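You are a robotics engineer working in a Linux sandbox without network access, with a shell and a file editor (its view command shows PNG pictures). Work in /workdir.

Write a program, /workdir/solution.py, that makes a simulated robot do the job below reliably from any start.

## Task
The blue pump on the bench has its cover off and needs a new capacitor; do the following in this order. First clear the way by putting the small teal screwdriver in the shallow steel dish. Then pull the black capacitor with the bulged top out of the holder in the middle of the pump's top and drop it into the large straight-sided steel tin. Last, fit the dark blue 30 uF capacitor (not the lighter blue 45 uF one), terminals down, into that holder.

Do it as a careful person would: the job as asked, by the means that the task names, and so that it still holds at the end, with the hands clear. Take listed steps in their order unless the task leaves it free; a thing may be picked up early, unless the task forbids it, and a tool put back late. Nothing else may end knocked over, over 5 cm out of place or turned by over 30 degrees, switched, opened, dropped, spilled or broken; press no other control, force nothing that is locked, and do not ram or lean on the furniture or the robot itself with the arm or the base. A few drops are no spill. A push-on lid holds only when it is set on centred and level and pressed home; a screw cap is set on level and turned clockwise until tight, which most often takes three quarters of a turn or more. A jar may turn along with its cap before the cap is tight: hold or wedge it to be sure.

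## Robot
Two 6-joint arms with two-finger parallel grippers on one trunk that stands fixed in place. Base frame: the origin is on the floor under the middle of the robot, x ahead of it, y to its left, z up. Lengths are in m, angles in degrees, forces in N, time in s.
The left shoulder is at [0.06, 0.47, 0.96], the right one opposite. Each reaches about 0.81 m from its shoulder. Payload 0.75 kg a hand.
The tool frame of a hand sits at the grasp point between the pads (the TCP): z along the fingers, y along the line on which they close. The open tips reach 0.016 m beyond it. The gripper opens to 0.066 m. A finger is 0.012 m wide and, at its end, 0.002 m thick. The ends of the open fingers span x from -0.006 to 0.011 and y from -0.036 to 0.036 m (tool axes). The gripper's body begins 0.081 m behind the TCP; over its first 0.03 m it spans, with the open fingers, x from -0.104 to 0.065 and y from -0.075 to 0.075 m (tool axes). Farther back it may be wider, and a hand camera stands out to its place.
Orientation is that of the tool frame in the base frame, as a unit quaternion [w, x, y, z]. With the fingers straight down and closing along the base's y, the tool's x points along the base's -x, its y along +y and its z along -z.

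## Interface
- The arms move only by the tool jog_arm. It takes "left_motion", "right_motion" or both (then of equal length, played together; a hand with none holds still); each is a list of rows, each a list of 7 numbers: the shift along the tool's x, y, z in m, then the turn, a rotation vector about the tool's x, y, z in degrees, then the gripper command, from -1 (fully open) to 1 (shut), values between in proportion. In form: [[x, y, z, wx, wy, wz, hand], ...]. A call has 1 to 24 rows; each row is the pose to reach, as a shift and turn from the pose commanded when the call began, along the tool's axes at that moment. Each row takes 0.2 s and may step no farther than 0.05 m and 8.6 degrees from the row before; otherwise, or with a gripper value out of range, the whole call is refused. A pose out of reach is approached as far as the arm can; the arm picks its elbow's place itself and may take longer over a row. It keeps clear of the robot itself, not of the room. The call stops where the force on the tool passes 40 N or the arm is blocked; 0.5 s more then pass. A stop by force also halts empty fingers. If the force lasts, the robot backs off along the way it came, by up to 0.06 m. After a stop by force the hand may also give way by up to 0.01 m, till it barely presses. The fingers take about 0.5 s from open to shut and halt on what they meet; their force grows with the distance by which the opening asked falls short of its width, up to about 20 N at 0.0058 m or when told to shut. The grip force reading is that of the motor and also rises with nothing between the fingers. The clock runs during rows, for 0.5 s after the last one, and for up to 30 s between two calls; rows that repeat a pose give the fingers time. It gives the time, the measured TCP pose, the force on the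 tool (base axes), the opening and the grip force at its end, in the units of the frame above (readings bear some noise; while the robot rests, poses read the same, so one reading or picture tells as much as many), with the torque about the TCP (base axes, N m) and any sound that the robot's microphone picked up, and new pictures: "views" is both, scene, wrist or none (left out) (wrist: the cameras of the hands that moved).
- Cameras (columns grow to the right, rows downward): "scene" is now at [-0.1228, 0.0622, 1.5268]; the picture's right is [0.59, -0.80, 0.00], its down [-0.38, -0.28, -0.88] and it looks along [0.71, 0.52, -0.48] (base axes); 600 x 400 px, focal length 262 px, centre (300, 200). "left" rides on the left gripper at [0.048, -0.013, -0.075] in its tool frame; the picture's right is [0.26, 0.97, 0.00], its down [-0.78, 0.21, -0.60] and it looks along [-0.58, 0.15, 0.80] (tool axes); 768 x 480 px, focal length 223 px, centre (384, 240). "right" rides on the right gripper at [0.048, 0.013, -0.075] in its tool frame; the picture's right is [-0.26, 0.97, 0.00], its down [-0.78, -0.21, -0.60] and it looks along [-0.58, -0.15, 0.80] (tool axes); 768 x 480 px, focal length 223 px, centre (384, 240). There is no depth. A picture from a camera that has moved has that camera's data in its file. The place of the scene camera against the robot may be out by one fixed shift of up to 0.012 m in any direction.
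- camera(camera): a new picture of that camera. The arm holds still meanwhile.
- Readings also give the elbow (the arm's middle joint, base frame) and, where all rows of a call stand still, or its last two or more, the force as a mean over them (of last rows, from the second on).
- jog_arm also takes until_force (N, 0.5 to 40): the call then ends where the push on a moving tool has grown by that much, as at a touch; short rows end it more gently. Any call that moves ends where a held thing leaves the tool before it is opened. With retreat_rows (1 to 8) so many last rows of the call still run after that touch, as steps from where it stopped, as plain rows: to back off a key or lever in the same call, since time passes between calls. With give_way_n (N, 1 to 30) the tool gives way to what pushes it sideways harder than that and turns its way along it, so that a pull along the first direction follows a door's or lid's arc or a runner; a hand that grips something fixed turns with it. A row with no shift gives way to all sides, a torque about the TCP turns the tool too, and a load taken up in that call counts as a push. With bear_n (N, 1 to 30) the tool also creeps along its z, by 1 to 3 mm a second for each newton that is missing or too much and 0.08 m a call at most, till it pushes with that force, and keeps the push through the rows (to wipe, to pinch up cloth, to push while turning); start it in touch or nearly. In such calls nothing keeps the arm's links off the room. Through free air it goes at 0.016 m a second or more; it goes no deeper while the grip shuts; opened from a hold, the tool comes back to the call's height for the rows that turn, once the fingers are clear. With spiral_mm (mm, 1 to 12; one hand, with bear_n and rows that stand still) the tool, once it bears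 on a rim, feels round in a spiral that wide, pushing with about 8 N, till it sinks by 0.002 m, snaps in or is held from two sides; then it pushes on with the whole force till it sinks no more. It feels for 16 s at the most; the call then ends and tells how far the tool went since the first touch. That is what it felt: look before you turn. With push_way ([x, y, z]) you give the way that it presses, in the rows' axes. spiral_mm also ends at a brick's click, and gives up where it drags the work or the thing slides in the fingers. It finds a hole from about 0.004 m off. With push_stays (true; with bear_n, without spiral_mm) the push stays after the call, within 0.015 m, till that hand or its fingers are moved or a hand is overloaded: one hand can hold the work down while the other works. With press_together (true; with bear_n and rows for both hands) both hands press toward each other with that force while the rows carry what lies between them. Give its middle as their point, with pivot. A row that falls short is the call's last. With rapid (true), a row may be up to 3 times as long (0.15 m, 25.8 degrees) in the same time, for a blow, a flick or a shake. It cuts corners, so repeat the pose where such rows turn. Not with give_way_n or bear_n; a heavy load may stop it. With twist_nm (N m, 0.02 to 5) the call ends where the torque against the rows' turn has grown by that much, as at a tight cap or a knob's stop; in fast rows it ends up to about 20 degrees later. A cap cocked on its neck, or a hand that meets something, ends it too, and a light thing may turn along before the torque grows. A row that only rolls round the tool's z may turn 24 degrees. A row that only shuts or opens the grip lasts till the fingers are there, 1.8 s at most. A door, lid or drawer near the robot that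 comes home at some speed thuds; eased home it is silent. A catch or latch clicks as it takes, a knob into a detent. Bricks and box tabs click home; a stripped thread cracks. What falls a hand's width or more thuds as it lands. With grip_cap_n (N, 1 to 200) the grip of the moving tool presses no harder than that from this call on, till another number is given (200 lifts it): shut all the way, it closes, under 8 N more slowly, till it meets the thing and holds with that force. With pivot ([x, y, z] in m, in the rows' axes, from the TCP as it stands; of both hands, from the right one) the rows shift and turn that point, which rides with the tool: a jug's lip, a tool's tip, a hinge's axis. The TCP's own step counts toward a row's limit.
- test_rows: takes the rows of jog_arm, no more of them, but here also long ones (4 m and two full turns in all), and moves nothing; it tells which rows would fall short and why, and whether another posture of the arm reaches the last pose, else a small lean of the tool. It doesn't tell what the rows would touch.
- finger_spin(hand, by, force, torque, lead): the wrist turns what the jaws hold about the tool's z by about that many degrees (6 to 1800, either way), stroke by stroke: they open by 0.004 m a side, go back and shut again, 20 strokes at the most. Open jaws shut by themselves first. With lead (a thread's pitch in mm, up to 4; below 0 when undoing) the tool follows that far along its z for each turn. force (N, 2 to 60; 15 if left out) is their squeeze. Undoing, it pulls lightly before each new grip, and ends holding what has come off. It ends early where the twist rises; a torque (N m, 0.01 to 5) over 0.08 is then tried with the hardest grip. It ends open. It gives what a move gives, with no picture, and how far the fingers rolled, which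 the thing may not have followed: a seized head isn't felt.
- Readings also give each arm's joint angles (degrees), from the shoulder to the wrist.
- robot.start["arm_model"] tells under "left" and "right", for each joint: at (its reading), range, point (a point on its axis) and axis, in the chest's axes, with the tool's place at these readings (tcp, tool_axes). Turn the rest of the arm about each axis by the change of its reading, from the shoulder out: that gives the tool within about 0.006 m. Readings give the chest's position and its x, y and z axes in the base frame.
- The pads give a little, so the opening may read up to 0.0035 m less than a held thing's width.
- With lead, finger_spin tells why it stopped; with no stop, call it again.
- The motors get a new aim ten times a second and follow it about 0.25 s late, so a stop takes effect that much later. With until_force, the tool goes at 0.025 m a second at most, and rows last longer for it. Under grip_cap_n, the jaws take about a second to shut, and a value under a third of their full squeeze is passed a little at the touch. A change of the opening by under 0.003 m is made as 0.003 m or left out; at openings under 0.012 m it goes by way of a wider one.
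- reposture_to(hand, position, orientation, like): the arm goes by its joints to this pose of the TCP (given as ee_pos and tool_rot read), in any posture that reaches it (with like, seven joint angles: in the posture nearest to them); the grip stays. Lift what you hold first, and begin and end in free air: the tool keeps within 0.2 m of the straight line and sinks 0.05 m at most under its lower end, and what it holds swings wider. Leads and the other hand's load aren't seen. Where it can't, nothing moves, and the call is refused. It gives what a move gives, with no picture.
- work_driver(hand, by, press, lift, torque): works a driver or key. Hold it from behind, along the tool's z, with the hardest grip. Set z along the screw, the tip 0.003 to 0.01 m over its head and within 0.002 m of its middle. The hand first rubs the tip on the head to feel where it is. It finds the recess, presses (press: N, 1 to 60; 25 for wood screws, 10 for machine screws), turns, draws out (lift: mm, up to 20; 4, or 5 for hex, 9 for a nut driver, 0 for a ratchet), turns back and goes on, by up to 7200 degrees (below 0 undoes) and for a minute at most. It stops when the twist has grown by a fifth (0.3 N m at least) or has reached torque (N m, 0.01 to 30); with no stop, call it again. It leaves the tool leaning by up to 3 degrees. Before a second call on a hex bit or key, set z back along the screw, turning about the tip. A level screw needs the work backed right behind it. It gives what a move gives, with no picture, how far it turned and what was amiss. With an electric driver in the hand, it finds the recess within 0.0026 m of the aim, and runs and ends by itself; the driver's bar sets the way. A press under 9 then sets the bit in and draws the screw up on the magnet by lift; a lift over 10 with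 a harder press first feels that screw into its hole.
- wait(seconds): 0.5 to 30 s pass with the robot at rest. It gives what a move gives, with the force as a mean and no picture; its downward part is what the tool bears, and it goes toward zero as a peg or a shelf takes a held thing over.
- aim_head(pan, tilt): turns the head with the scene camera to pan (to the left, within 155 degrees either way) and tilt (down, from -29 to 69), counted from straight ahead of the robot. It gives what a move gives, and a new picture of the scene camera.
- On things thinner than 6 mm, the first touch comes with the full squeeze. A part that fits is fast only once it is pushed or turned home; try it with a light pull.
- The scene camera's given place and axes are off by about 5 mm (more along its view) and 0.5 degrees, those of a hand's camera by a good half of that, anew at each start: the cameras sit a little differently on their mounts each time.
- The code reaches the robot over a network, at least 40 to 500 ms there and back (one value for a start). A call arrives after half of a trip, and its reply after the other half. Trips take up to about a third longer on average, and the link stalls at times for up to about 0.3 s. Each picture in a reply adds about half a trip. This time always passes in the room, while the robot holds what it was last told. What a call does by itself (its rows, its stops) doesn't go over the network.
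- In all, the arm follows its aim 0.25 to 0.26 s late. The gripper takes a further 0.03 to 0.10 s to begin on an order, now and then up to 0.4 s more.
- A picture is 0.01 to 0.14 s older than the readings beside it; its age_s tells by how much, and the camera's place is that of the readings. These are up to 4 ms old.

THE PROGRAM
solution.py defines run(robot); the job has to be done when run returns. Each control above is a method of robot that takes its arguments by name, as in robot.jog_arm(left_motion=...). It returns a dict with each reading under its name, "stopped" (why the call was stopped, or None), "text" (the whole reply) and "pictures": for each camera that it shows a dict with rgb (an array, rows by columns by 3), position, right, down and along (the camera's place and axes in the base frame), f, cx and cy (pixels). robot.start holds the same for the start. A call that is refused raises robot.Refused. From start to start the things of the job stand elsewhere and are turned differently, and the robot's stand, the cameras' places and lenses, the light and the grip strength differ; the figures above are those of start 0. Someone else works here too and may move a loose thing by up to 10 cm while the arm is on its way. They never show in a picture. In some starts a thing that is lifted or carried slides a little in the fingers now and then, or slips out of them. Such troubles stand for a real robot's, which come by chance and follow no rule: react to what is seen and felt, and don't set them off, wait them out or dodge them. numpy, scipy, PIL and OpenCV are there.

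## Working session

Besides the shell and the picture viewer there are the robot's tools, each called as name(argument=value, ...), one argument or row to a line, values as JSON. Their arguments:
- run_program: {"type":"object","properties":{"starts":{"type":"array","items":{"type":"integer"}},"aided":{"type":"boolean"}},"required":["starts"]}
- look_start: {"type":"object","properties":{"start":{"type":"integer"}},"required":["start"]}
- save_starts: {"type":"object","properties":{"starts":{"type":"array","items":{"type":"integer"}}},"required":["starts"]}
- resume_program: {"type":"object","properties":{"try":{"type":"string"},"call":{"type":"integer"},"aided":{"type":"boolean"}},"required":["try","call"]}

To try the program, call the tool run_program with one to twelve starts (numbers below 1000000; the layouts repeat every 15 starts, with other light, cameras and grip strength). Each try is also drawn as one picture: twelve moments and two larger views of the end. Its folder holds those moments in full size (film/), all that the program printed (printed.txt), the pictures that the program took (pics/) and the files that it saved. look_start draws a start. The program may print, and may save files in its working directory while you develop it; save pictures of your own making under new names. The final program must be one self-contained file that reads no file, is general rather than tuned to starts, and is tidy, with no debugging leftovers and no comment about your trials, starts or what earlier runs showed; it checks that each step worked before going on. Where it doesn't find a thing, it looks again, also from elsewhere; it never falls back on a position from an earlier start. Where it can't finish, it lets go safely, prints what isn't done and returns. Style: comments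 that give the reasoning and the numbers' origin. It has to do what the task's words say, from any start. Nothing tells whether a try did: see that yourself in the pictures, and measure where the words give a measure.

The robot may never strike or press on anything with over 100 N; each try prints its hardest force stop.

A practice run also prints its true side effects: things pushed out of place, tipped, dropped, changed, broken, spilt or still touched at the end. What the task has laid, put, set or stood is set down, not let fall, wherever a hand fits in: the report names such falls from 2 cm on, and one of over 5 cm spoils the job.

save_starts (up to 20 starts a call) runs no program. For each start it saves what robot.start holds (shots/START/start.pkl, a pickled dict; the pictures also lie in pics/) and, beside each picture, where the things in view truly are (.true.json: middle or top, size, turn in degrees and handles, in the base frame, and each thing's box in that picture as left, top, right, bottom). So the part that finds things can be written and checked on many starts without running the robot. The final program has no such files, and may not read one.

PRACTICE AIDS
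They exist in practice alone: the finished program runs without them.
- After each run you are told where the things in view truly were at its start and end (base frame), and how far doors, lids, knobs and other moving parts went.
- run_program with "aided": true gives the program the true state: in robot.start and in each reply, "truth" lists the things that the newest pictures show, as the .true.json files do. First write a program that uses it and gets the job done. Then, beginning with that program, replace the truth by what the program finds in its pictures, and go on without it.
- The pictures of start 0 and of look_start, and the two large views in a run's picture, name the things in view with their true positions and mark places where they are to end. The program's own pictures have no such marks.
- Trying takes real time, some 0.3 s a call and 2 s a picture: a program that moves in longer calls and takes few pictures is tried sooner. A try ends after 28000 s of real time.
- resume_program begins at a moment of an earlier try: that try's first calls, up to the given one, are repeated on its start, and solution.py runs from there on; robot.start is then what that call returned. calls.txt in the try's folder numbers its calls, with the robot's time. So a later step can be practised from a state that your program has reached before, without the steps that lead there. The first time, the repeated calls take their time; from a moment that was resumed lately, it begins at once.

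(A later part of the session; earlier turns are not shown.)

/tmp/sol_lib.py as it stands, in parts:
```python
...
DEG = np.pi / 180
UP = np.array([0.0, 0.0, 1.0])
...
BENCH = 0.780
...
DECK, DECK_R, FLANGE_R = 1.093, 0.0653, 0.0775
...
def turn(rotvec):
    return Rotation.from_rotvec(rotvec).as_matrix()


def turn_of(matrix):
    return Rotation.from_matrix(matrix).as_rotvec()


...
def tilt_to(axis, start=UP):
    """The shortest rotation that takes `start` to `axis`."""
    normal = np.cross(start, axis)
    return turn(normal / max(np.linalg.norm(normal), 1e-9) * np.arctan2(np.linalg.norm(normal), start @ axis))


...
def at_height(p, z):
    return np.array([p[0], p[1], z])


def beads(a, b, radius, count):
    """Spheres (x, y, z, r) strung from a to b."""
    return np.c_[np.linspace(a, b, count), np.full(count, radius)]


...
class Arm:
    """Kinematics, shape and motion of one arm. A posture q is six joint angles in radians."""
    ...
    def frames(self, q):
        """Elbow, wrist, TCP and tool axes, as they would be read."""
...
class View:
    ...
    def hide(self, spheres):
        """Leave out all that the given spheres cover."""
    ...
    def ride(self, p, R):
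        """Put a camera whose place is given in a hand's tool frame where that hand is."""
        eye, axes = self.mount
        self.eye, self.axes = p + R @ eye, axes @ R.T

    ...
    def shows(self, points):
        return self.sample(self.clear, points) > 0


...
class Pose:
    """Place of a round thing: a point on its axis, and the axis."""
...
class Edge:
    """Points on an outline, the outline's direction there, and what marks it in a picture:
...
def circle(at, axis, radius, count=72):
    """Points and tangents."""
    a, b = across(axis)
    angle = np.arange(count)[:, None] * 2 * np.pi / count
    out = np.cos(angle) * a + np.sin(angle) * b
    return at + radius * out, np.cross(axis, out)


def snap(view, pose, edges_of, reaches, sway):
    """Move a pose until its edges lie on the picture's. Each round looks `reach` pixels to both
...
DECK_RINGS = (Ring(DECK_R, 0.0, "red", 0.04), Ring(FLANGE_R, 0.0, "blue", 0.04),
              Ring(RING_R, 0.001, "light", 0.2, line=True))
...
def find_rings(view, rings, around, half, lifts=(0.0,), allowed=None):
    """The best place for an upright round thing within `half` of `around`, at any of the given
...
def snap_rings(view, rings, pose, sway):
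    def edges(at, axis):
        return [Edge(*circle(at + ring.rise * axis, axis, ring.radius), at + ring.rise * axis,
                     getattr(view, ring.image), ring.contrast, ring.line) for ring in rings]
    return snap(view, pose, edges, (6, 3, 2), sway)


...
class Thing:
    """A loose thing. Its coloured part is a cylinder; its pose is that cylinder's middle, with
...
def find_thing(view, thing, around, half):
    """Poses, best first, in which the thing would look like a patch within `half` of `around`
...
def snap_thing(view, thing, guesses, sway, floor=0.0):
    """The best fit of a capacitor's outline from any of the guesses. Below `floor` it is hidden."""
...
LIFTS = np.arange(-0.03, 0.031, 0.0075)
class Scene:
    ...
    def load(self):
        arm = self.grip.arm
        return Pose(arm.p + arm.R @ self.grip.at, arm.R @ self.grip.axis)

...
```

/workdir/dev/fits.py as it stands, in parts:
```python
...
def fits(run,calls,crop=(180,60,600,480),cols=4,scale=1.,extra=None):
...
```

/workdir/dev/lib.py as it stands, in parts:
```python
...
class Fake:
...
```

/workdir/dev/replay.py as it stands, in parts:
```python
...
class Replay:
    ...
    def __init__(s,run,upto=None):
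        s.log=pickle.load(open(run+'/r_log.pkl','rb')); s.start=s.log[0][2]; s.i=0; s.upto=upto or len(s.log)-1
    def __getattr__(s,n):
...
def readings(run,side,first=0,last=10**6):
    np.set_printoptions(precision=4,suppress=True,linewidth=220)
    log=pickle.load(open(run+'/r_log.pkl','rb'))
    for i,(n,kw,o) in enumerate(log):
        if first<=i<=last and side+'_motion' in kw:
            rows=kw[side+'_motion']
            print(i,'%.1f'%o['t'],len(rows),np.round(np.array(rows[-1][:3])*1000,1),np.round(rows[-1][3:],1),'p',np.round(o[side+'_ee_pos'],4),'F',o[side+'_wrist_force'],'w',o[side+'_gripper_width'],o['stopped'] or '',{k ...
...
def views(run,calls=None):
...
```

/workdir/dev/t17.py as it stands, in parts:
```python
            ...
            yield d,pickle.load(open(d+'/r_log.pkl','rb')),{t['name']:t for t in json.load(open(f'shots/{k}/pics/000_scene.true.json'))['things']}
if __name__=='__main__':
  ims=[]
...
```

```bash
cd /workdir && python3 -c "
from dev.replay import *
readings('runs/016_start7','left',56,82)
"; sed -n 1,200p runs/016_start7/trace.txt | cut -c1-230 | sed -n 20,80p; ls runs/016_start7 runs/016_start7/film
```

```text
56 86.4 1 [-4.2  3.8  5.9] [-0.7  0.1 -0.1  1. ] p [0.6152 0.4138 0.8943] F [-1.9, -0.4, 2.2] w 0.0385  
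57 88.0 4 [0. 0. 0.] [ 0.   0.   0.  -0.6] p [0.6144 0.4125 0.8933] F [-1.5, 0.7, 3.4] w 0.0525  
58 89.7 5 [ 25.3   3.2 -68.1] [ 1.4  0.3  1.9 -0.6] p [0.5986 0.4476 0.9331] F [-0.8, -0.8, -8.1] w 0.0525  
59 91.5 6 [ 13.1   5.1 -67.5] [ 0.2 -0.1  0.2 -1. ] p [0.5811 0.4877 0.986 ] F [-1.2, -1.1, -7.7] w 0.0655  
61 93.7 2 [ 39.3   4.9 -30.6] [ 0.  -0.  -0.  -0.8] p [0.5817 0.4887 1.0361] F [-3.2, -0.7, -9.2] w 0.0605  
62 98.0 18 [-135.9   -6.8   35.5] [-39.2 -40.1  81.4  -0.8] p [0.5561 0.5415 0.9299] F [-9.5, -1.3, 2.2] w 0.0605  
63 102.2 18 [-51.6  39.9 -23.8] [-53.3  18.2  89.   -0.8] p [0.5848 0.5984 0.9452] F [-21.2, 1.4, 0.1] w 0.0605  
64 103.5 3 [ 11.2  18.7 -10.5] [-5.   6.9 15.4 -0.8] p [0.6001 0.6013 0.9671] F [-4.4, 0.8, 3.5] w 0.0605  
66 106.3 3 [-56.2 -45.6  88.4] [ 7.5  1.4 -0.9 -0.8] p [0.5772 0.6422 0.8985] F [15.0, -1.6, 28.8] w 0.0605  
67 107.5 3 [-25.9  -7.4  12.1] [ 1.5 -0.6 -0.2 -0.8] p [0.5764 0.644  0.8989] F [-6.9, -0.6, 1.4] w 0.0605 stopped in row 3 (left hand): the force on the tool passed its limit at 46 N (the readings are from after the stop); the commanded pose is now the measured one 
68 109.2 5 [ 18.9   5.4 -60.4] [-0.6 -0.2 -1.  -0.8] p [0.5772 0.608  0.9302] F [-2.1, 2.3, -8.3] w 0.0605  
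69 110.7 1 [-30.5  -4.9   3.7] [ 2.1 -0.6  0.6 -0.8] p [0.5768 0.5949 0.927 ] F [-17.5, 2.4, 0.5] w 0.0605  
71 112.8 2 [-20.4  -5.7  73.5] [ 4.9  1.9 -3.5 -0.8] p [0.573  0.6397 0.8667] F [-22.4, -0.6, 5.2] w 0.0605  
72 113.7 1 [13.7 -1.6 -6.3] [-0.6  0.1 -1.4 -0.8] p [0.5704 0.6414 0.8639] F [23.7, 0.3, -6.4] w 0.0605  
73 114.5 1 [ 4.   0.7 -2.7] [-0.3 -0.   0.  -0.8] p [0.5693 0.6414 0.8674] F [25.0, -0.7, -7.8] w 0.0605  
75 116.5 4 [-17.3  -4.9  47.1] [ 0.3  0.1  0.9 -0.8] p [0.5679 0.6677 0.8525] F [2.6, -1.4, 4.7] w 0.0605  
76 117.4 1 [-5.5 -2.3  7.5] [ 0.2  0.1  0.3 -0.8] p [0.5684 0.6703 0.8475] F [10.0, -3.1, 10.1] w 0.0605  
77 118.2 1 [-2.5 -4.4  2.7] [ 1.1  0.   0.5 -0.8] p [0.5679 0.6704 0.8477] F [15.1, -1.0, 11.8] w 0.0605  
78 119.0 1 [-2.9 -2.4  2.7] [ 0.5 -0.1  0.6 -0.8] p [0.5675 0.6706 0.8477] F [23.4, -1.2, 13.4] w 0.0605  
79 119.8 1 [-0.7  1.9  0.4] [ 0.1 -0.2  0.2 -0.8] p [0.567  0.6709 0.8467] F [-10.0, -3.5, 17.3] w 0.0605  
81 121.4 2 [-3.8 -3.2 15.7] [ 0.2 -1.2  1.1 -0.8] p [0.5687 0.6773 0.8434] F [12.8, -4.7, 21.3] w 0.0605  
82 122.2 1 [-0.  -2.4  6.6] [ 0.4  0.5 -0.3 -0.8] p [0.5689 0.6782 0.843 ] F [17.7, -6.7, 24.0] w 0.0605  
23 dish 0.48 0.77 [0.4162 0.5389 0.8142]
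30 dish 0.66 0.74 [0.4127 0.5300 0.8237]
30 in vessel screwdriver 1.14
30 plan 1.06 0.35 0.71 left 36.00 True [0.6122 0.4184 0.7850] 0.03 -72.00
33 deck 0.56 0.79 [0.3813 0.7695 1.0820] [0.0087 0.0603 0.9981]
33 holder bulged capacitor 0.98 [0.0002 0.0023 -0.0049] [-0.0015 -0.0025 1.0000]
33 plan 0.98 0.29 0.70 left 36.00 True [0.6122 0.4184 0.7850] 0.03 -72.00
36 deck 0.63 0.88 [0.3826 0.7772 1.0947] [-0.0013 0.0177 0.9998]
36 holder bulged capacitor 0.89 [0.0003 0.0015 -0.0049] [-0.0039 -0.0017 1.0000]
38 deck 0.58 0.85 [0.3831 0.7786 1.0932] [-0.0043 -0.0000 1.0000]
38 holder bulged capacitor 0.80 [0.0005 0.0009 -0.0044] [-0.0080 0.0051 1.0000]
44 load 0.74 [-0.0242 -0.0014 0.0210] [0.8154 -0.0099 -0.5788]
44 slid 0.48
45 plan 0.89 0.00 0.89 left 35.37 True [0.6122 0.4184 0.7850] 0.03 -71.60
50 load 0.75 [-0.0244 -0.0008 0.0227] [0.8126 -0.0038 -0.5828]
50 tin 0.25 0.75 [0.6340 0.3922 0.8682]
50 plan 0.75 0.00 0.75 left 35.65 True [0.6340 0.3922 0.7850] 0.03 -65.85
52 load 0.65 [-0.0242 -0.0007 0.0227] [0.8150 -0.0128 -0.5794]
52 tin 0.51 1.00 [0.6175 0.4105 0.8876]
60 tin 0.34 0.79 [0.6284 0.4231 0.8889]
60 in vessel bulged capacitor 0.39
60 plan 0.51 0.42 0.08 left 32.00 True [0.3830 0.7786 1.0490] 0.00 72.00
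65 30 uF capacitor ((0.66 [0.5693 0.6582 0.8225] [0.0000 0.0000 1.0000]) (0.61 [0.5652 0.6794 0.8000] [-0.1736 0.9848 0.0000]))
65 30 uF capacitor ((1.00 [0.5613 0.6845 0.7790] [0.0364 -0.0150 0.9992]) (0.34 [0.5642 0.6774 0.7788] [-0.1867 0.9824 -0.0030]))
65 plan 0.44 0.34 0.11 left 32.00 True [0.3830 0.7786 1.0490] 0.00 24.00
67 trouble the left arm was stopped in row 3 (left hand): the force on the tool passed its limit at 46 N (the readings are from after the stop); the commanded pose is now the measured one
68 plan 0.54 0.39 0.16 left 32.00 True [0.3830 0.7786 1.0490] 0.00 108.00
70 30 uF capacitor ((0.96 [0.5635 0.6851 0.8225] [0.0000 0.0000 1.0000]) (0.79 [0.5627 0.7104 0.8000] [-0.0872 0.9962 0.0000]))
70 30 uF capacitor ((0.94 [0.5635 0.6852 0.8229] [-0.0115 -0.0238 0.9996]) (0.61 [0.5618 0.7175 0.7847] [-0.0961 0.9954 -0.0050]))
70 plan 0.54 0.39 0.14 left 32.00 True [0.3830 0.7786 1.0490] 0.00 72.00
74 30 uF capacitor ((0.92 [0.5635 0.6867 0.8225] [0.0000 0.0000 1.0000]) (0.71 [0.5630 0.7158 0.8000] [0.0000 1.0000 0.0000]))
74 30 uF capacitor ((0.95 [0.5638 0.6842 0.8264] [-0.0134 -0.0004 0.9999]) (0.41 [0.5619 0.7083 0.8036] [0.0052 1.0000 0.0009]))
80 30 uF capacitor ((0.94 [0.5647 0.6852 0.8225] [0.0000 0.0000 1.0000]) (0.66 [0.5668 0.7136 0.8000] [0.0872 0.9962 0.0000]))
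80 30 uF capacitor ((0.91 [0.5651 0.6848 0.8240] [-0.0112 0.0163 0.9998]) (0.31 [0.5661 0.7090 0.7977] [0.0763 0.9971 0.0008]))
91 load 0.93 [-0.0263 -0.0014 0.0109] [0.8598 -0.0036 -0.5106]
91 slid -1.28
91 plan 0.30 0.00 0.30 left 30.71 True [0.3830 0.7786 1.0490] 0.00 108.12
95 load 0.84 [-0.0262 -0.0013 0.0119] [0.8593 -0.0103 -0.5113]
95 deck 0.30 0.54 [0.3818 0.7776 1.1091] [-0.0059 0.0088 0.9999]
95 plan 0.20 0.00 0.20 left 30.76 True [0.3811 0.7786 1.0490] 0.00 102.35
97 load 0.89 [-0.0261 -0.0015 0.0115] [0.8588 0.0032 -0.5123]
97 deck 0.39 0.89 [0.3847 0.7799 1.0847] [-0.0199 0.0031 0.9998]
99 load 0.94 [-0.0266 -0.0014 0.0113] [0.8586 -0.0036 -0.5126]
99 deck 0.41 0.91 [0.3832 0.7798 1.0921] [-0.0074 0.0099 0.9999]
99 foot [-0.6 0.1 15.6] [0.0 -0.7 57.3]
102 load 0.89 [-0.0260 -0.0015 0.0115] [0.8585 0.0028 -0.5128]
102 deck 0.39 0.91 [0.3822 0.7805 1.0935] [-0.0049 0.0035 1.0000]
102 foot [-1.9 0.6 8.2] [0.9 0.2 57.3]
103 load 0.88 [-0.0259 -0.0014 0.0114] [0.8580 0.0015 -0.5136]
103 deck 0.38 0.91 [0.3819 0.7808 1.0927] [-0.0020 0.0030 1.0000]
103 foot [-1.7 0.6 8.6] [0.9 -0.1 57.3]
105 load 0.98 [-0.0260 -0.0012 0.0109] [0.8604 -0.0022 -0.5096]
105 deck 0.27 0.50 [0.3769 0.7834 1.1111] [-0.0044 -0.0297 0.9995]
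105 foot [5.7 -4.5 -12.3] [-0.1 1.9 57.3]
107 load 0.98 [-0.0262 -0.0013 0.0118] [0.8540 0.0063 -0.5202]
107 deck 0.39 0.78 [0.3817 0.7779 1.0744] [0.0278 0.0156 0.9995]
107 foot [2.5 2.3 -34.2] [-1.6 0.1 57.3]
109 load 0.73 [-0.0249 -0.0018 0.0083] [0.8542 -0.0002 -0.5200]
109 deck 0.50 0.79 [0.3827 0.7791 1.0924] [0.0067 0.0056 1.0000]
109 foot [2.0 2.8 -45.3] [-1.9 -1.6 57.2]
114 deck 0.65 0.82 [0.3798 0.7781 1.0929] [0.0165 0.0002 0.9999]
runs/016_start7:
calls.txt
film
film.png
pics
printed.txt
r_log.pkl
r_notes.pkl
solution.py
trace.txt

runs/016_start7/film:
00_0s.png
01_3s.png
02_25s.png
03_37s.png
04_48s.png
05_65s.png
06_79s.png
07_98s.png
08_109s.png
09_123s.png
10_147s.png
11_162s.png
```

```bash
cd /workdir && python3 - <<'E'
import json,glob
for s in list(range(15))+[100,101,102]:
    f=glob.glob(f'shots/{s}/pics/*scene*.true.json')[0]
    d=json.load(open(f)); d=d if isinstance(d,list) else d.get('things',d)
    for t in (d if isinstance(d,list) else d.values()):
        if 'tin' in t['name'] and 'scrap' in t['name']: print(s,t)
E
python3 -c "
from dev.fits import *
j=fits('runs/016_start7',[50,52,60],crop=(230,80,500,420),cols=3,scale=2.2)
print(j.arms[0].rise, turn_of(j.arms[0].skew)/DEG)
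"
```

```text
0 {'name': 'scrap tin', 'centre': [0.53, 0.479, 0.825], 'size': [0.12, 0.12, 0.09], 'yaw': -46.0, 'tilt': 0, 'foot_top_z': [0.78, 0.87], 'box': [299, 245, 330, 284]}
1 {'name': 'scrap tin', 'centre': [0.406, -0.333, 0.825], 'size': [0.12, 0.12, 0.09], 'yaw': -50.0, 'tilt': 0, 'foot_top_z': [0.78, 0.87], 'box': [373, 214, 415, 255]}
2 {'name': 'scrap tin', 'centre': [0.388, -0.198, 0.825], 'size': [0.12, 0.12, 0.09], 'yaw': 20.0, 'tilt': 0, 'foot_top_z': [0.78, 0.87], 'box': [293, 206, 331, 253]}
3 {'name': 'scrap tin', 'centre': [0.403, -0.315, 0.825], 'size': [0.12, 0.12, 0.09], 'yaw': 131.0, 'tilt': 0, 'foot_top_z': [0.78, 0.87], 'box': [333, 206, 378, 257]}
4 {'name': 'scrap tin', 'centre': [0.476, -0.132, 0.825], 'size': [0.12, 0.12, 0.09], 'yaw': -96.0, 'tilt': 0, 'foot_top_z': [0.78, 0.87], 'box': [318, 195, 360, 244]}
5 {'name': 'scrap tin', 'centre': [0.522, 0.502, 0.825], 'size': [0.12, 0.12, 0.09], 'yaw': -53.0, 'tilt': 0, 'foot_top_z': [0.78, 0.87], 'box': [287, 168, 318, 205]}
6 {'name': 'scrap tin', 'centre': [0.419, -0.146, 0.825], 'size': [0.12, 0.12, 0.09], 'yaw': 70.0, 'tilt': 0, 'foot_top_z': [0.78, 0.87], 'box': [340, 236, 381, 282]}
7 {'name': 'scrap tin', 'centre': [0.604, 0.417, 0.825], 'size': [0.12, 0.12, 0.09], 'yaw': -47.0, 'tilt': 0, 'foot_top_z': [0.78, 0.87], 'box': [375, 250, 416, 295]}
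8 {'name': 'scrap tin', 'centre': [0.478, 0.453, 0.825], 'size': [0.12, 0.12, 0.09], 'yaw': 165.0, 'tilt': 0, 'foot_top_z': [0.78, 0.87], 'box': [348, 180, 389, 224]}
9 {'name': 'scrap tin', 'centre': [0.399, -0.112, 0.825], 'size': [0.12, 0.12, 0.09], 'yaw': 71.0, 'tilt': 0, 'foot_top_z': [0.78, 0.87], 'box': [333, 228, 378, 280]}
10 {'name': 'scrap tin', 'centre': [0.647, 0.5, 0.825], 'size': [0.12, 0.12, 0.09], 'yaw': -162.0, 'tilt': 0, 'foot_top_z': [0.78, 0.87], 'box': [293, 279, 320, 313]}
11 {'name': 'scrap tin', 'centre': [0.559, 0.373, 0.825], 'size': [0.12, 0.12, 0.09], 'yaw': -20.0, 'tilt': 0, 'foot_top_z': [0.78, 0.87], 'box': [390, 224, 434, 269]}
12 {'name': 'scrap tin', 'centre': [0.421, -0.231, 0.825], 'size': [0.12, 0.12, 0.09], 'yaw': 91.0, 'tilt': 0, 'foot_top_z': [0.78, 0.87], 'box': [368, 181, 416, 230]}
13 {'name': 'scrap tin', 'centre': [0.587, 0.503, 0.825], 'size': [0.12, 0.12, 0.09], 'yaw': -107.0, 'tilt': 0, 'foot_top_z': [0.78, 0.87], 'box': [368, 188, 402, 222]}
14 {'name': 'scrap tin', 'centre': [0.458, -0.349, 0.825], 'size': [0.12, 0.12, 0.09], 'yaw': 105.0, 'tilt': 0, 'foot_top_z': [0.78, 0.87], 'box': [327, 200, 365, 242]}
100 {'name': 'scrap tin', 'centre': [0.647, 0.5, 0.825], 'size': [0.12, 0.12, 0.09], 'yaw': -162.0, 'tilt': 0, 'foot_top_z': [0.78, 0.87], 'box': [308, 174, 334, 204]}
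101 {'name': 'scrap tin', 'centre': [0.559, 0.373, 0.825], 'size': [0.12, 0.12, 0.09], 'yaw': -20.0, 'tilt': 0, 'foot_top_z': [0.78, 0.87], 'box': [307, 218, 339, 256]}
102 {'name': 'scrap tin', 'centre': [0.421, -0.231, 0.825], 'size': [0.12, 0.12, 0.09], 'yaw': 91.0, 'tilt': 0, 'foot_top_z': [0.78, 0.87], 'box': [333, 205, 380, 257]}
ended End('end of log at jog_arm')
[ 0.      0.     -0.0258] [4.0713 2.8813 4.0759]
```

View /workdir/pics/m.png

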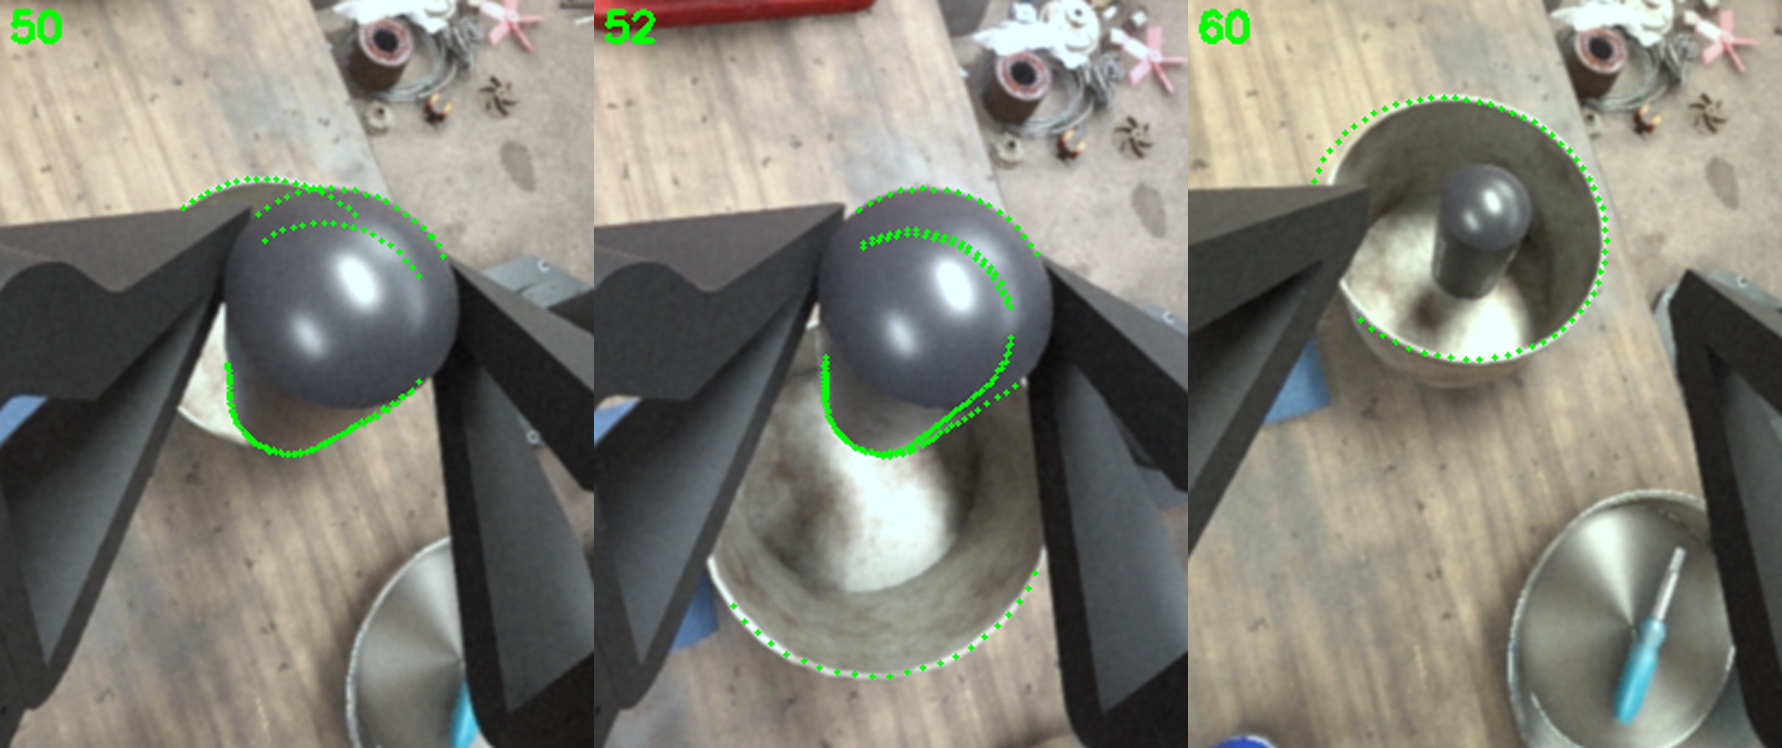

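```bash
cd /workdir && ls runs; cat dev/lib.py; python3 - <<'E'
import json,glob
d=json.load(open(glob.glob('shots/7/pics/*scene*.true.json')[0]))
for t in (d if isinstance(d,list) else d.get('things',d)): print(t)
E
```

```text
002_start1
003_start1
004_start1
005_start3
006_start14
006_start2
006_start4
006_start5
007_start2
007_start5
008_start1
008_start14
008_start19
008_start30
008_start33
008_start38
008_start42
008_start51
009_start5
010_start5
010_start9
011_start5
012_start5
012_start7
012_start9
014_start2
014_start7
014_start9
015_start9
016_start7
016_start9
import glob,sys,types
sys.path.insert(0,'/workdir')
src=''.join(open(f).read() for f in sorted(glob.glob('/workdir/parts/*.py')))
import os
open('/tmp/sl%d'%os.getpid(),'w').write(src); os.replace('/tmp/sl%d'%os.getpid(),'/tmp/sol_lib.py')
sys.path.insert(0,'/tmp')
from sol_lib import *
from dev.data import *
from dev.mont import mont
np.set_printoptions(precision=2,suppress=True,linewidth=200)
class Fake:
    def __init__(s,start): s.start=start
def hand_view(d,opening=.066,grow=.002):
    a=Arm(Fake(d['start']),d['side']); sh=a.hand_shape(opening)[14:]
    sh=a.hand_shape(opening); sh=sh[sh[:,2]>-.07]
    return View(d['pic'],np.c_[d['p']+sh[:,:3]@d['R'].T,sh[:,3]+grow])
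def draw(v,pts,col=(0,255,0),img=None,s=1):
    img=cv2.resize(np.clip(v.rgb,0,255).astype(np.uint8),None,fx=s,fy=s,interpolation=cv2.INTER_CUBIC) if img is None else img
    for x,y in v.project(np.reshape(pts,(-1,3)))*s:
        if abs(x)<1e4 and abs(y)<1e4: cv2.circle(img,(int(x),int(y)),1,col,-1)
    return img
{'name': 'small screwdriver', 'centre': [0.392, 0.705, 1.1], 'size': [0.089, 0.014, 0.014], 'yaw': -135.0, 'tilt': 9, 'foot_top_z': [1.092, 1.108], 'box': [288, 183, 293, 197]}
{'name': 'nut dish', 'centre': [0.428, 0.541, 0.801], 'size': [0.15, 0.146, 0.042], 'yaw': 135.0, 'tilt': 0, 'foot_top_z': [0.78, 0.822], 'box': [310, 263, 355, 300]}
{'name': 'bulged capacitor', 'centre': [0.389, 0.771, 1.094], 'size': [0.041, 0.041, 0.09], 'yaw': 175.0, 'tilt': 0, 'foot_top_z': [1.049, 1.139], 'box': [272, 181, 282, 188]}
{'name': 'scrap tin', 'centre': [0.604, 0.417, 0.825], 'size': [0.12, 0.12, 0.09], 'yaw': -47.0, 'tilt': 0, 'foot_top_z': [0.78, 0.87], 'box': [375, 250, 416, 295]}
{'name': 'new dark blue thirty microfarad capacitor', 'centre': [0.576, 0.675, 0.822], 'size': [0.04, 0.04, 0.085], 'yaw': -158.0, 'tilt': 0, 'foot_top_z': [0.78, 0.865], 'box': [327, 230, 338, 253]}
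{'name': 'blue submersible pump', 'centre': [0.363, 0.8, 0.947], 'size': [0.258, 0.184, 0.335], 'yaw': 135.0, 'tilt': 0, 'foot_top_z': [0.78, 1.115], 'box': [237, 173, 304, 275]}
```

```bash
cd /workdir && cat > dev/obs.py <<'E'
"""Collects, from recorded tries, as-read poses of the deck and of the standing new capacitor, with their true places."""
from dev.replay import *
import json,glob,os,re
def truth(start):
    d=json.load(open(glob.glob('shots/%d/pics/*scene*.true.json'%(start%15))[0]))
    return {t['name']:np.array(t['centre']) for t in (d if isinstance(d,list) else d.get('things',d))}
def collect(run):
    T=truth(int(run.split('start')[1])); deck=at_height(T['bulged capacitor'],DECK); cap=at_height(T['new dark blue thirty microfarad capacitor'],BENCH+.0425)
    new=Thing("30 uF capacitor", 0.020, 0.0425, navy, "navy", 0.08, 26 * DEG); out=[]
    for v in views(run):
        a=v.arm
        if a.width<.045 and a.width>.03: v.hide(beads(a.p+.01*UP,a.p-.06*UP,.024,5))
        if v.shows(deck) or np.linalg.norm(deck-v.eye)<.3:
            rough=find_rings(v,DECK_RINGS,deck,.04,LIFTS); keep=v.clear
            v.hide(beads(rough.at + 0.01 * UP, rough.at + 0.027 * UP, 0.022, 3))
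            p=snap_rings(v,DECK_RINGS,rough,4*DEG); p=snap_rings(v,DECK_RINGS,p,4*DEG); v.clear=keep
            if p.fit>.68 and np.linalg.norm(deck-v.eye)<.3: out.append(dict(i=v.i,side=a.side,q=a.q.copy(),w=a.width,kind='deck',at=(p.at-a.p)@a.R,axis=p.axis@a.R,true=deck,fit=p.fit))
        if np.linalg.norm(cap-v.eye)<.25:
            c=[p for p in find_thing(v,new,at_height(cap,BENCH),.04) if p.axis[2]>.7]
            if c:
                p=snap_thing(v,new,c[:1],4*DEG); p=snap_thing(v,new,[p],4*DEG)
                if p.fit>.8 and a.width>.045: out.append(dict(i=v.i,side=a.side,q=a.q.copy(),w=a.width,kind='cap',at=(p.at-a.p)@a.R,axis=p.axis@a.R,true=cap,fit=p.fit))
    return out
if __name__=='__main__':
    D=pickle.load(open('dev/obs.pkl','rb')) if os.path.exists('dev/obs.pkl') else {}
    for run in sorted(glob.glob('runs/*')):
        if run not in D and os.path.exists(run+'/r_log.pkl'):
            try: D[run]=collect(run); print(run,len(D[run]),sum(o['kind']=='cap' for o in D[run]))
            except Exception as e: print(run,repr(e))
    pickle.dump(D,open('dev/obs.pkl','wb'))
E
python3 -m dev.obs
```

```text
runs/003_start1 0 0
runs/004_start1 RuntimeError('input and output rank must be > 0')
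runs/005_start3 0 0
runs/006_start14 0 0
runs/006_start2 RuntimeError('input and output rank must be > 0')
runs/006_start4 RuntimeError('input and output rank must be > 0')
runs/006_start5 RuntimeError('input and output rank must be > 0')
runs/007_start2 RuntimeError('input and output rank must be > 0')
runs/007_start5 RuntimeError('input and output rank must be > 0')
runs/008_start1 RuntimeError('input and output rank must be > 0')
runs/008_start14 RuntimeError('input and output rank must be > 0')
runs/008_start19 RuntimeError('input and output rank must be > 0')
runs/008_start30 RuntimeError('input and output rank must be > 0')
runs/008_start33 RuntimeError('input and output rank must be > 0')
runs/008_start38 RuntimeError('input and output rank must be > 0')
runs/008_start42 RuntimeError('input and output rank must be > 0')
runs/008_start51 RuntimeError('input and output rank must be > 0')
runs/009_start5 RuntimeError('input and output rank must be > 0')
runs/010_start5 RuntimeError('input and output rank must be > 0')
runs/010_start9 RuntimeError('input and output rank must be > 0')
runs/012_start5 RuntimeError('input and output rank must be > 0')
runs/012_start7 RuntimeError('input and output rank must be > 0')
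runs/012_start9 RuntimeError('input and output rank must be > 0')
runs/014_start2 RuntimeError('input and output rank must be > 0')
runs/014_start7 RuntimeError('input and output rank must be > 0')
runs/014_start9 RuntimeError('input and output rank must be > 0')
runs/015_start9 RuntimeError('input and output rank must be > 0')
runs/016_start7 RuntimeError('input and output rank must be > 0')
runs/016_start9 RuntimeError('input and output rank must be > 0')
```

```bash
cd /workdir && sed -i 's/if v.shows(deck) or np.linalg.norm(deck-v.eye)<.3:/if np.linalg.norm(deck-v.eye)<.3:/' dev/obs.py && rm dev/obs.pkl && python3 -m dev.obs && cat > dev/cal.py <<'E'
from dev.obs import *
from scipy.optimize import least_squares
D=pickle.load(open('dev/obs.pkl','rb'))
np.set_printoptions(precision=1,suppress=True,linewidth=220)
def res(arm,obs,b,show=False):
    r=[]
    for o in obs:
        p,R=arm.frames(o['q']+b[:6])[2:]
        at=p+R@(turn(b[6:9])@o['at']+b[9:12]); ax=R@turn(b[6:9])@o['axis']
        r.append(np.r_[(at-o['true'])*1000,ax[:2]/DEG*1.5])
    return np.array(r)
if __name__=='__main__':
  for run,obs in D.items():
    for side in ('left','right'):
        O=[o for o in obs if o['side']==side]
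        if len(O)<6: continue
        arm=Arm(Fake(pickle.load(open(run+'/r_log.pkl','rb'))[0][2]),side)
        sig=np.r_[[2*DEG]*3,[4*DEG]*3,[.4*DEG]*3,[.003]*3]
        s=least_squares(lambda b:np.r_[res(arm,O,b).ravel(),b/sig],np.zeros(12),loss='soft_l1')
        r=res(arm,O,s.x); r0=res(arm,O,np.zeros(12))
        print(run,side,len(O),sum(o['kind']=='cap' for o in O),'raw',np.sqrt((r0**2).mean(0)),'rms',np.sqrt((r**2).mean(0)),'b',s.x[:6]/DEG,s.x[9:]*1000)
E
python3 -m dev.cal
```

```text
runs/003_start1 0 0
runs/004_start1 0 0
runs/005_start3 0 0
runs/006_start14 0 0
runs/006_start2 3 2
runs/006_start4 2 1
runs/006_start5 6 2
runs/007_start2 5 1
runs/007_start5 5 1
runs/008_start1 5 1
runs/008_start14 4 1
runs/008_start19 5 1
runs/008_start30 5 1
runs/008_start33 5 1
runs/008_start38 5 1
runs/008_start42 5 1
runs/008_start51 5 1
runs/009_start5 5 0
runs/010_start5 8 0
runs/010_start9 8 0
runs/012_start5 23 3
runs/012_start7 7 0
runs/012_start9 14 3
runs/014_start2 2 0
runs/014_start7 2 0
runs/014_start9 2 0
runs/015_start9 6 0
runs/016_start7 21 4
runs/016_start9 21 3
runs/006_start5 left 6 2 raw [8.5 4.1 6.  4.8 1.6] rms [0.6 1.  2.3 2.5 1.7] b [-0.7  0.3  0.4  3.1  0.1 -1.1] [ -2.4  -2.8 -11. ]
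runs/010_start5 left 8 0 raw [6.8 5.7 7.9 2.2 2.8] rms [0.3 0.3 1.2 0.4 0.5] b [-0.8 -0.6  0.3  2.9 -0.5 -0.8] [ 1.8 -1.  -2.6]
runs/010_start9 left 8 0 raw [ 4.   4.7 11.7  4.   2.3] rms [0.5 0.4 0.4 0.5 0.6] b [ 1.5  0.   0.3 -3.   0.1  0.8] [-1.4 -2.1  0.2]
runs/012_start5 left 23 3 raw [ 5.6  5.8 12.2  1.5  4.2] rms [0.5 1.4 1.7 0.9 2. ] b [-1.  -0.8  0.7  2.9 -0.6 -0.7] [ 3.8 -2.3 -3.8]
runs/012_start7 left 7 0 raw [9.5 3.2 4.3 8.8 3.6] rms [0.4 0.2 0.5 0.7 0.5] b [-2.   0.8 -0.8  3.5  2.3  4.2] [-1.2 -0.2 -4.7]
runs/012_start9 left 14 3 raw [ 3.7  8.  11.9  4.3  2.4] rms [1.1 1.  2.5 1.4 1.5] b [ 1.2 -1.1  1.9 -3.1 -1.   0.5] [ 0.4 -2.5  2.8]
runs/015_start9 left 6 0 raw [ 3.8  4.  11.9  3.9  2.2] rms [0.2 0.3 0.3 0.4 0.5] b [ 1.5  0.3  0.2 -2.9  0.2  0.4] [-1.2 -2.3 -0.4]
runs/016_start7 left 21 4 raw [ 5.9  6.  12.2  9.4  3.7] rms [0.5 0.7 3.9 1.7 2.3] b [-1.9 -0.4  0.9  3.7  0.9  4.4] [-0.2  3.8 -3.8]
runs/016_start9 left 21 3 raw [ 4.3  7.3 12.1  3.8  1.6] rms [0.6 0.4 2.3 2.3 1.3] b [ 1.1 -0.6  1.3 -2.7 -0.5  0.8] [-0.7 -3.   1.9]
```

```bash
cd /workdir && cat > dev/cal2.py <<'E'
from dev.obs import *
D=pickle.load(open('dev/obs.pkl','rb'))
np.set_printoptions(precision=1,suppress=True,linewidth=220)
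A=[];B=[];C=[]
for run,obs in D.items():
    for side in ('left','right'):
        O=[o for o in obs if o['side']==side]
        if len(O)<4: continue
        arm=Arm(Fake(pickle.load(open(run+'/r_log.pkl','rb'))[0][2]),side)
        skew,rise=np.eye(3),0.; b=np.zeros(6); P=np.diag((np.array([1,1,1,3,2,3])*DEG)**2); last=None
        for o in O:
            p,R=arm.frames(o['q'])[2:]
            at=p+rise*UP+R@skew@o['at']; ax=R@skew@o['axis']
            e1=np.r_[(at-o['true'])*1000,ax[:2]/DEG]
            rot=tilt_to(UP,ax); skew=R.T@rot@R@skew; at=p+rise*UP+R@skew@o['at']; rise+=o['true'][2]-at[2]
            def miss(b):
                p,R=arm.frames(o['q']+b)[2:]
                return np.r_[p+R@o['at']-o['true'],(R@o['axis'])[:2]]
            m=miss(b); e2=m*np.r_[[1000]*3,1/DEG,1/DEG]; e0=miss(0*b)*np.r_[[1000]*3,1/DEG,1/DEG]
            H=np.array([miss(b+s)-m for s in 1e-5*np.eye(6)]).T[2:]/1e-5
            dq=0 if last is None else np.abs(o['q']-last).max()
            P=P+np.eye(6)*(0.1*DEG)**2
            N=np.diag([.0005,.3*DEG,.3*DEG] if o['kind']=='deck' else [.003,1*DEG,1*DEG])**2
            K=P@H.T@np.linalg.inv(H@P@H.T+N); b=b-K@m[2:]; P=P-K@H@P
            if dq>25*DEG: print(run[5:],o['i'],o['kind'],'raw',e0,'skew',e1,'joint',e2); A.append(e1); B.append(e2); C.append(e0)
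            last=o['q']
for X in (C,A,B): print(np.sqrt((np.array(X)**2).mean(0)))
E
python3 -m dev.cal2
```

```text
006_start5 9 deck raw [ 6.3  3.4 -2.8 -2.8  0.5] skew [ 3.6  6.5  0.9 -1.1 -1.7] joint [-0.1  9.6  1.7 -0.7 -1.9]
006_start5 12 deck raw [ 2.6  2.3 -7.9 -1.7  0.8] skew [-2.2  1.6 -5.1  1.   1.3] joint [-14.2  12.1   3.1  -0.2  -1.5]
006_start5 15 deck raw [ 7.   3.3 -2.4 -2.3  1. ] skew [ 4.8  5.4  5.1 -0.8 -0.4] joint [-6.   5.7  1.7 -0.  -0. ]
006_start5 32 cap raw [10.5  2.6 -8.6 -4.9  0.2] skew [ 6.5  8.7 -6.6 -3.5 -1.9] joint [ 4.1 12.4 -6.6 -3.5 -1.5]
007_start2 15 deck raw [-5.1 -3.2  7.4 -0.6  0.7] skew [-4.9 -1.9  1.7 -0.8 -0.3] joint [-4.6 -0.1  0.1  0.1 -0.3]
007_start5 13 deck raw [ 4.4 -1.9 -9.3 -1.4  2.2] skew [ 4.7  0.9  5.4 -1.7 -0.3] joint [ 2.5  2.3  4.2 -0.6 -0.3]
007_start5 21 deck raw [  4.1  -2.1 -10.5  -0.7   3.1] skew [ 0.5  0.3 -3.9  1.4  1.7] joint [-4.   3.7  1.   0.3  0.9]
007_start5 38 cap raw [ -3.5   2.6 -12.2  -0.2   2. ] skew [-1.3  8.7 -0.2 -1.3 -1. ] joint [ 5.   8.9 -2.7 -0.8 -0.1]
008_start1 21 deck raw [ 1.2 -0.5 -3.6  0.4  0.4] skew [ 1.  -0.  -0.5  0.6 -0.1] joint [-0.6  3.   0.1  0.6 -0.1]
008_start1 27 deck raw [ 0.9 -0.4 -2.1  0.3  0.3] skew [ 1.6 -0.2  0.8 -0.2  0.1] joint [ 0.7  3.1  0.1  0.3 -0.3]
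008_start19 26 cap raw [ 7.  20.9 -6.   2.4  0.8] skew [ 9.8 21.4  7.  -0.2 -0.5] joint [11.9 13.9  2.6  0.7 -0.2]
008_start30 16 deck raw [-4.8  9.8 10.5  0.3 -3.9] skew [-5.1  6.8 -0.   0.8 -0.2] joint [-3.8 -1.8  2.9 -0.7  0.1]
008_start30 21 deck raw [-5.2  8.3  5.5  0.6 -3.3] skew [-2.5  3.6 -0.2 -1.3  0.1] joint [-11.   -1.4  -0.8  -0.3   0.2]
008_start30 39 cap raw [ 2.8 -1.2  0.4 -0.8 -2.3] skew [ 1.6 -7.3 -5.8 -0.1  1. ] joint [-10.4   0.7  -1.   -0.   -0.6]
008_start33 15 deck raw [ 2.3 -1.5 12.2 -3.3 -2.4] skew [ 1.8 -4.7  8.3 -2.4  1.4] joint [-3.  -4.8  5.7 -1.5  0.6]
008_start33 22 deck raw [ 3.9 -1.1 -0.3 -1.8 -3.3] skew [-2.1 -2.7 -7.7  2.2 -2.2] joint [ -5.1 -15.3  -0.5   0.5  -0.1]
008_start38 14 deck raw [-0.2 -2.9 -3.9 -1.3  1.2] skew [-1.3 -2.3 -0.6 -0.2  0.6] joint [-1.1 -4.6 -1.1 -0.2  0.8]
008_start38 21 deck raw [ 3.1 -1.7 -2.2 -1.6  0.6] skew [ 0.6 -0.8  0.2  0.1  0.1] joint [-0.2 -3.1  0.5 -0.1  0.3]
008_start38 39 cap raw [ 1.8 -4.  -2.4 -1.6  1.1] skew [-0.  -1.3 -0.1 -0.5 -0.4] joint [ 1.1 -1.9  0.4 -0.6 -0.2]
008_start42 15 deck raw [ 0.9  6.7  5.   0.5 -2.1] skew [ 1.4  5.   2.8 -0.3 -0.1] joint [ 2.5  0.2  1.   0.3 -0.3]
008_start42 23 deck raw [ 1.4  7.1  1.5  0.4 -2.4] skew [ 1.1  3.9 -2.1  0.7 -0.3] joint [ 5.3 -0.9 -0.2  0.4 -0.3]
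008_start51 30 cap raw [ 7.6  7.4 -2.7  3.4  0.1] skew [ 8.3  8.2 -4.3  2.8 -1. ] joint [ 9.9 11.9 -2.1  2.5 -1.3]
009_start5 9 deck raw [ 8.8 -7.3 -7.1 -1.3  1.4] skew [11.1 -3.6  9.9 -2.2 -0.6] joint [ 4.3 -2.8  7.5 -0.8 -1.2]
010_start5 9 deck raw [ 8.9 -7.6 -6.1 -1.2  1.2] skew [11.4 -3.7 10.5 -2.1 -0.6] joint [ 4.  -4.3  8.1 -0.8 -1.2]
012_start5 70 cap raw [ -6.8   1.7 -16.3  -0.4   1.3] skew [-8.   8.7 -4.5 -0.  -1.5] joint [11.7  9.6 -2.9 -2.1 -0.9]
012_start5 83 deck raw [  4.4 -13.6 -10.1  -2.6  -1.7] skew [  3.4 -10.5   3.1  -2.3  -2.8] joint [-3.8 -0.7  3.9 -2.1 -4.4]
012_start7 30 deck raw [11.7  1.  -6.6 -5.8  2. ] skew [-3.3  1.4 -8.1  0.9  1.8] joint [-14.   10.5   0.1   0.1  -0.5]
012_start9 6 deck raw [ 5.1 -1.1 11.8 -3.  -1.8] skew [ 1.3 -5.1 -0.3 -1.5  0.2] joint [-2.  -8.8  0.1 -1.2 -0.7]
012_start9 30 deck raw [ 5.9 -4.8 15.1 -3.4 -1.7] skew [ 2.4 -9.9  3.  -1.7  0.7] joint [ -4.9 -14.   -0.9  -0.3  -0.8]
012_start9 53 cap raw [  1.6 -13.3   5.   -4.5   0.7] skew [ -5.5 -10.7 -10.2  -1.4  -0.4] joint [ -9.7 -11.7  -6.1  -1.8   1.4]
012_start9 68 deck raw [ 1.6 -8.5 21.1 -1.8 -3.6] skew [ -2.6 -13.5  13.7   0.3  -1. ] joint [-11.  -15.5   6.9   1.3  -2.5]
015_start9 7 deck raw [ 4.8 -2.2 13.7 -3.  -1.7] skew [ 1.9 -6.4  1.8 -1.8  0.5] joint [-1.9 -9.3  1.5 -1.3 -0.6]
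015_start9 34 deck raw [ 4.4 -1.4 10.2 -1.8 -1.8] skew [-3.4 -1.9 -2.6  1.2 -1.5] joint [ -7.5 -16.6  -0.2   0.4  -0.3]
016_start7 33 deck raw [  8.1   3.3 -13.2  -5.5   1.9] skew [ -9.3  -1.8 -15.7   1.3   4. ] joint [-17.3  11.8   4.8  -0.7  -1.2]
016_start7 65 cap raw [  3.4   3.7 -28.5  -3.1   3. ] skew [-14.   15.2 -11.9   2.1  -1.2] joint [-10.7  19.5 -10.7   1.7  -1.4]
016_start7 95 deck raw [ 3.6  5.9  1.5 -3.2  5.9] skew [-8.   5.9 18.5  2.4  5.7] joint [-15.2   4.   12.6   2.2   4.8]
016_start9 7 deck raw [ 4.9 -2.2 13.9 -3.1 -1.5] skew [ 1.2 -6.6  2.2 -1.5  0.8] joint [-4.5 -7.7  2.  -1.  -0.4]
016_start9 32 deck raw [ 6.  -5.  15.3 -3.5 -1.5] skew [ 1.6 -9.7  2.9 -1.4  0.6] joint [ -4.6 -13.2  -0.7  -0.5  -0.6]
016_start9 54 cap raw [  3.1 -13.3   5.9  -4.4   0.6] skew [ -0.3 -13.7  -8.7  -2.9   0.8] joint [ -6.1 -11.8  -8.1  -1.9   1.1]
016_start9 68 deck raw [ 5.2 -3.9 16.3 -0.6 -0.1] skew [ 0.1 -8.  10.7  1.8  1.8] joint [ -5.2 -11.3   4.9   2.    1.2]
[ 5.3  6.5 10.4  2.6  2.1]
[5.2 7.6 7.  1.6 1.5]
[7.6 9.3 4.4 1.2 1.4]
```

```bash
cd /workdir && cat > dev/t19.py <<'E'
"""Deck fit under wrong priors."""
from dev.obs import *
import time
D=pickle.load(open('dev/obs.pkl','rb')); rng=np.random.default_rng(1)
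def ring_edges(view,rings):
    return lambda at,axis:[Edge(*circle(at + ring.rise * axis, axis, ring.radius), at + ring.rise * axis, getattr(view, ring.image), ring.contrast, ring.line) for ring in rings]
def A(v,prior):
    return snap_rings(v,DECK_RINGS,find_rings(v,DECK_RINGS,prior,.04,LIFTS),2*DEG)
def B(v,prior,reach=(8,6,4,3,2),lifts=([-.03,-.0225,-.015],[-.0075,0,.0075],[.015,.0225,.03])):
    c=[Pose(prior,UP)]+[find_rings(v,DECK_RINGS,prior,.04,l) for l in lifts]
    return max((snap(v,p,ring_edges(v,DECK_RINGS),reach,2*DEG) for p in c),key=lambda p:p.fit)
def C(v,prior): return B(v,prior,(10,6,6,3,2),[[-.02],[-.01],[0],[.01],[.02]])
def E(v,prior):
    return snap(v,B(v,prior,(10,6,3),[[-.02],[-.01],[0],[.01],[.02]]),ring_edges(v,DECK_RINGS),(6,3,2),2*DEG)
out={f.__name__:[] for f in (A,B,C,E)}; T={k:0 for k in out}
for run,obs in D.items():
    O={o['i']:o for o in obs if o['kind']=='deck'}
    if not O: continue
    for v in views(run,list(O)[::1 if run>'runs/012' else 2]):
        a=v.arm; o=O[v.i]; keep=v.clear
        true=a.p+a.R@o['at']; ax=a.R@o['axis']
        if a.width<.045 and a.width>.03: v.hide(beads(a.p+.01*UP,a.p-.06*UP,.024,5))
        v.hide(beads(true + 0.01 * UP, true + 0.027 * UP, 0.022, 3))
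        R=turn(np.r_[rng.normal(size=2)*2.5*DEG,0])@tilt_to(UP,ax)@a.R
        p=o['true']-R@o['at']+rng.normal(size=3)*[.008,.008,.010]; v.ride(p,R); true=p+R@o['at']
        for f in (A,B,C,E):
            t=time.process_time(); r=f(v,o['true']); T[f.__name__]+=time.process_time()-t
            out[f.__name__].append((np.linalg.norm(r.at-true)*1000,r.fit,o['fit']))
for k,x in out.items():
    x=np.array(x); bad=x[:,0]>2
    print(k,len(x),'bad',bad.sum(),'t %.2f'%(T[k]/len(x)),'good fit pct',np.percentile(x[~bad,1],[0,5,50]),'err',np.percentile(x[~bad,0],[50,90]),'bad:',x[bad][:12].tolist() and np.round(x[bad][:12],2).tolist())
E
python3 -m dev.t19
```

```text
A 120 bad 10 t 0.26 good fit pct [0.67 0.71 0.82] err [0.22 1.14] bad: [[2.43, 0.84, 0.76], [5.73, 0.78, 0.8], [20.4, 0.36, 0.77], [9.95, 0.55, 0.88], [2.34, 0.73, 0.77], [2.23, 0.91, 0.91], [2.07, 0.89, 0.91], [21.18, 0.45, 0.76], [5.19, 0.55, 0.77], [2.39, 0.76, 0.74]]
B 120 bad 6 t 0.30 good fit pct [0.67 0.72 0.82] err [0.27 1.25] bad: [[2.3, 0.84, 0.76], [2.63, 0.79, 0.8], [2.23, 0.91, 0.91], [2.02, 0.89, 0.91], [2.87, 0.78, 0.76], [2.48, 0.76, 0.74]]
C 120 bad 7 t 0.21 good fit pct [0.67 0.72 0.82] err [0.26 1.2 ] bad: [[2.36, 0.84, 0.76], [2.45, 0.82, 0.8], [2.19, 0.91, 0.91], [2.03, 0.89, 0.91], [2.9, 0.79, 0.76], [2.53, 0.76, 0.74], [12.81, 0.44, 0.71]]
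E 120 bad 6 t 0.19 good fit pct [0.67 0.72 0.81] err [0.1  0.51] bad: [[2.59, 0.83, 0.76], [2.66, 0.77, 0.8], [2.33, 0.74, 0.77], [2.44, 0.92, 0.91], [2.22, 0.75, 0.74], [12.97, 0.45, 0.71]]
```

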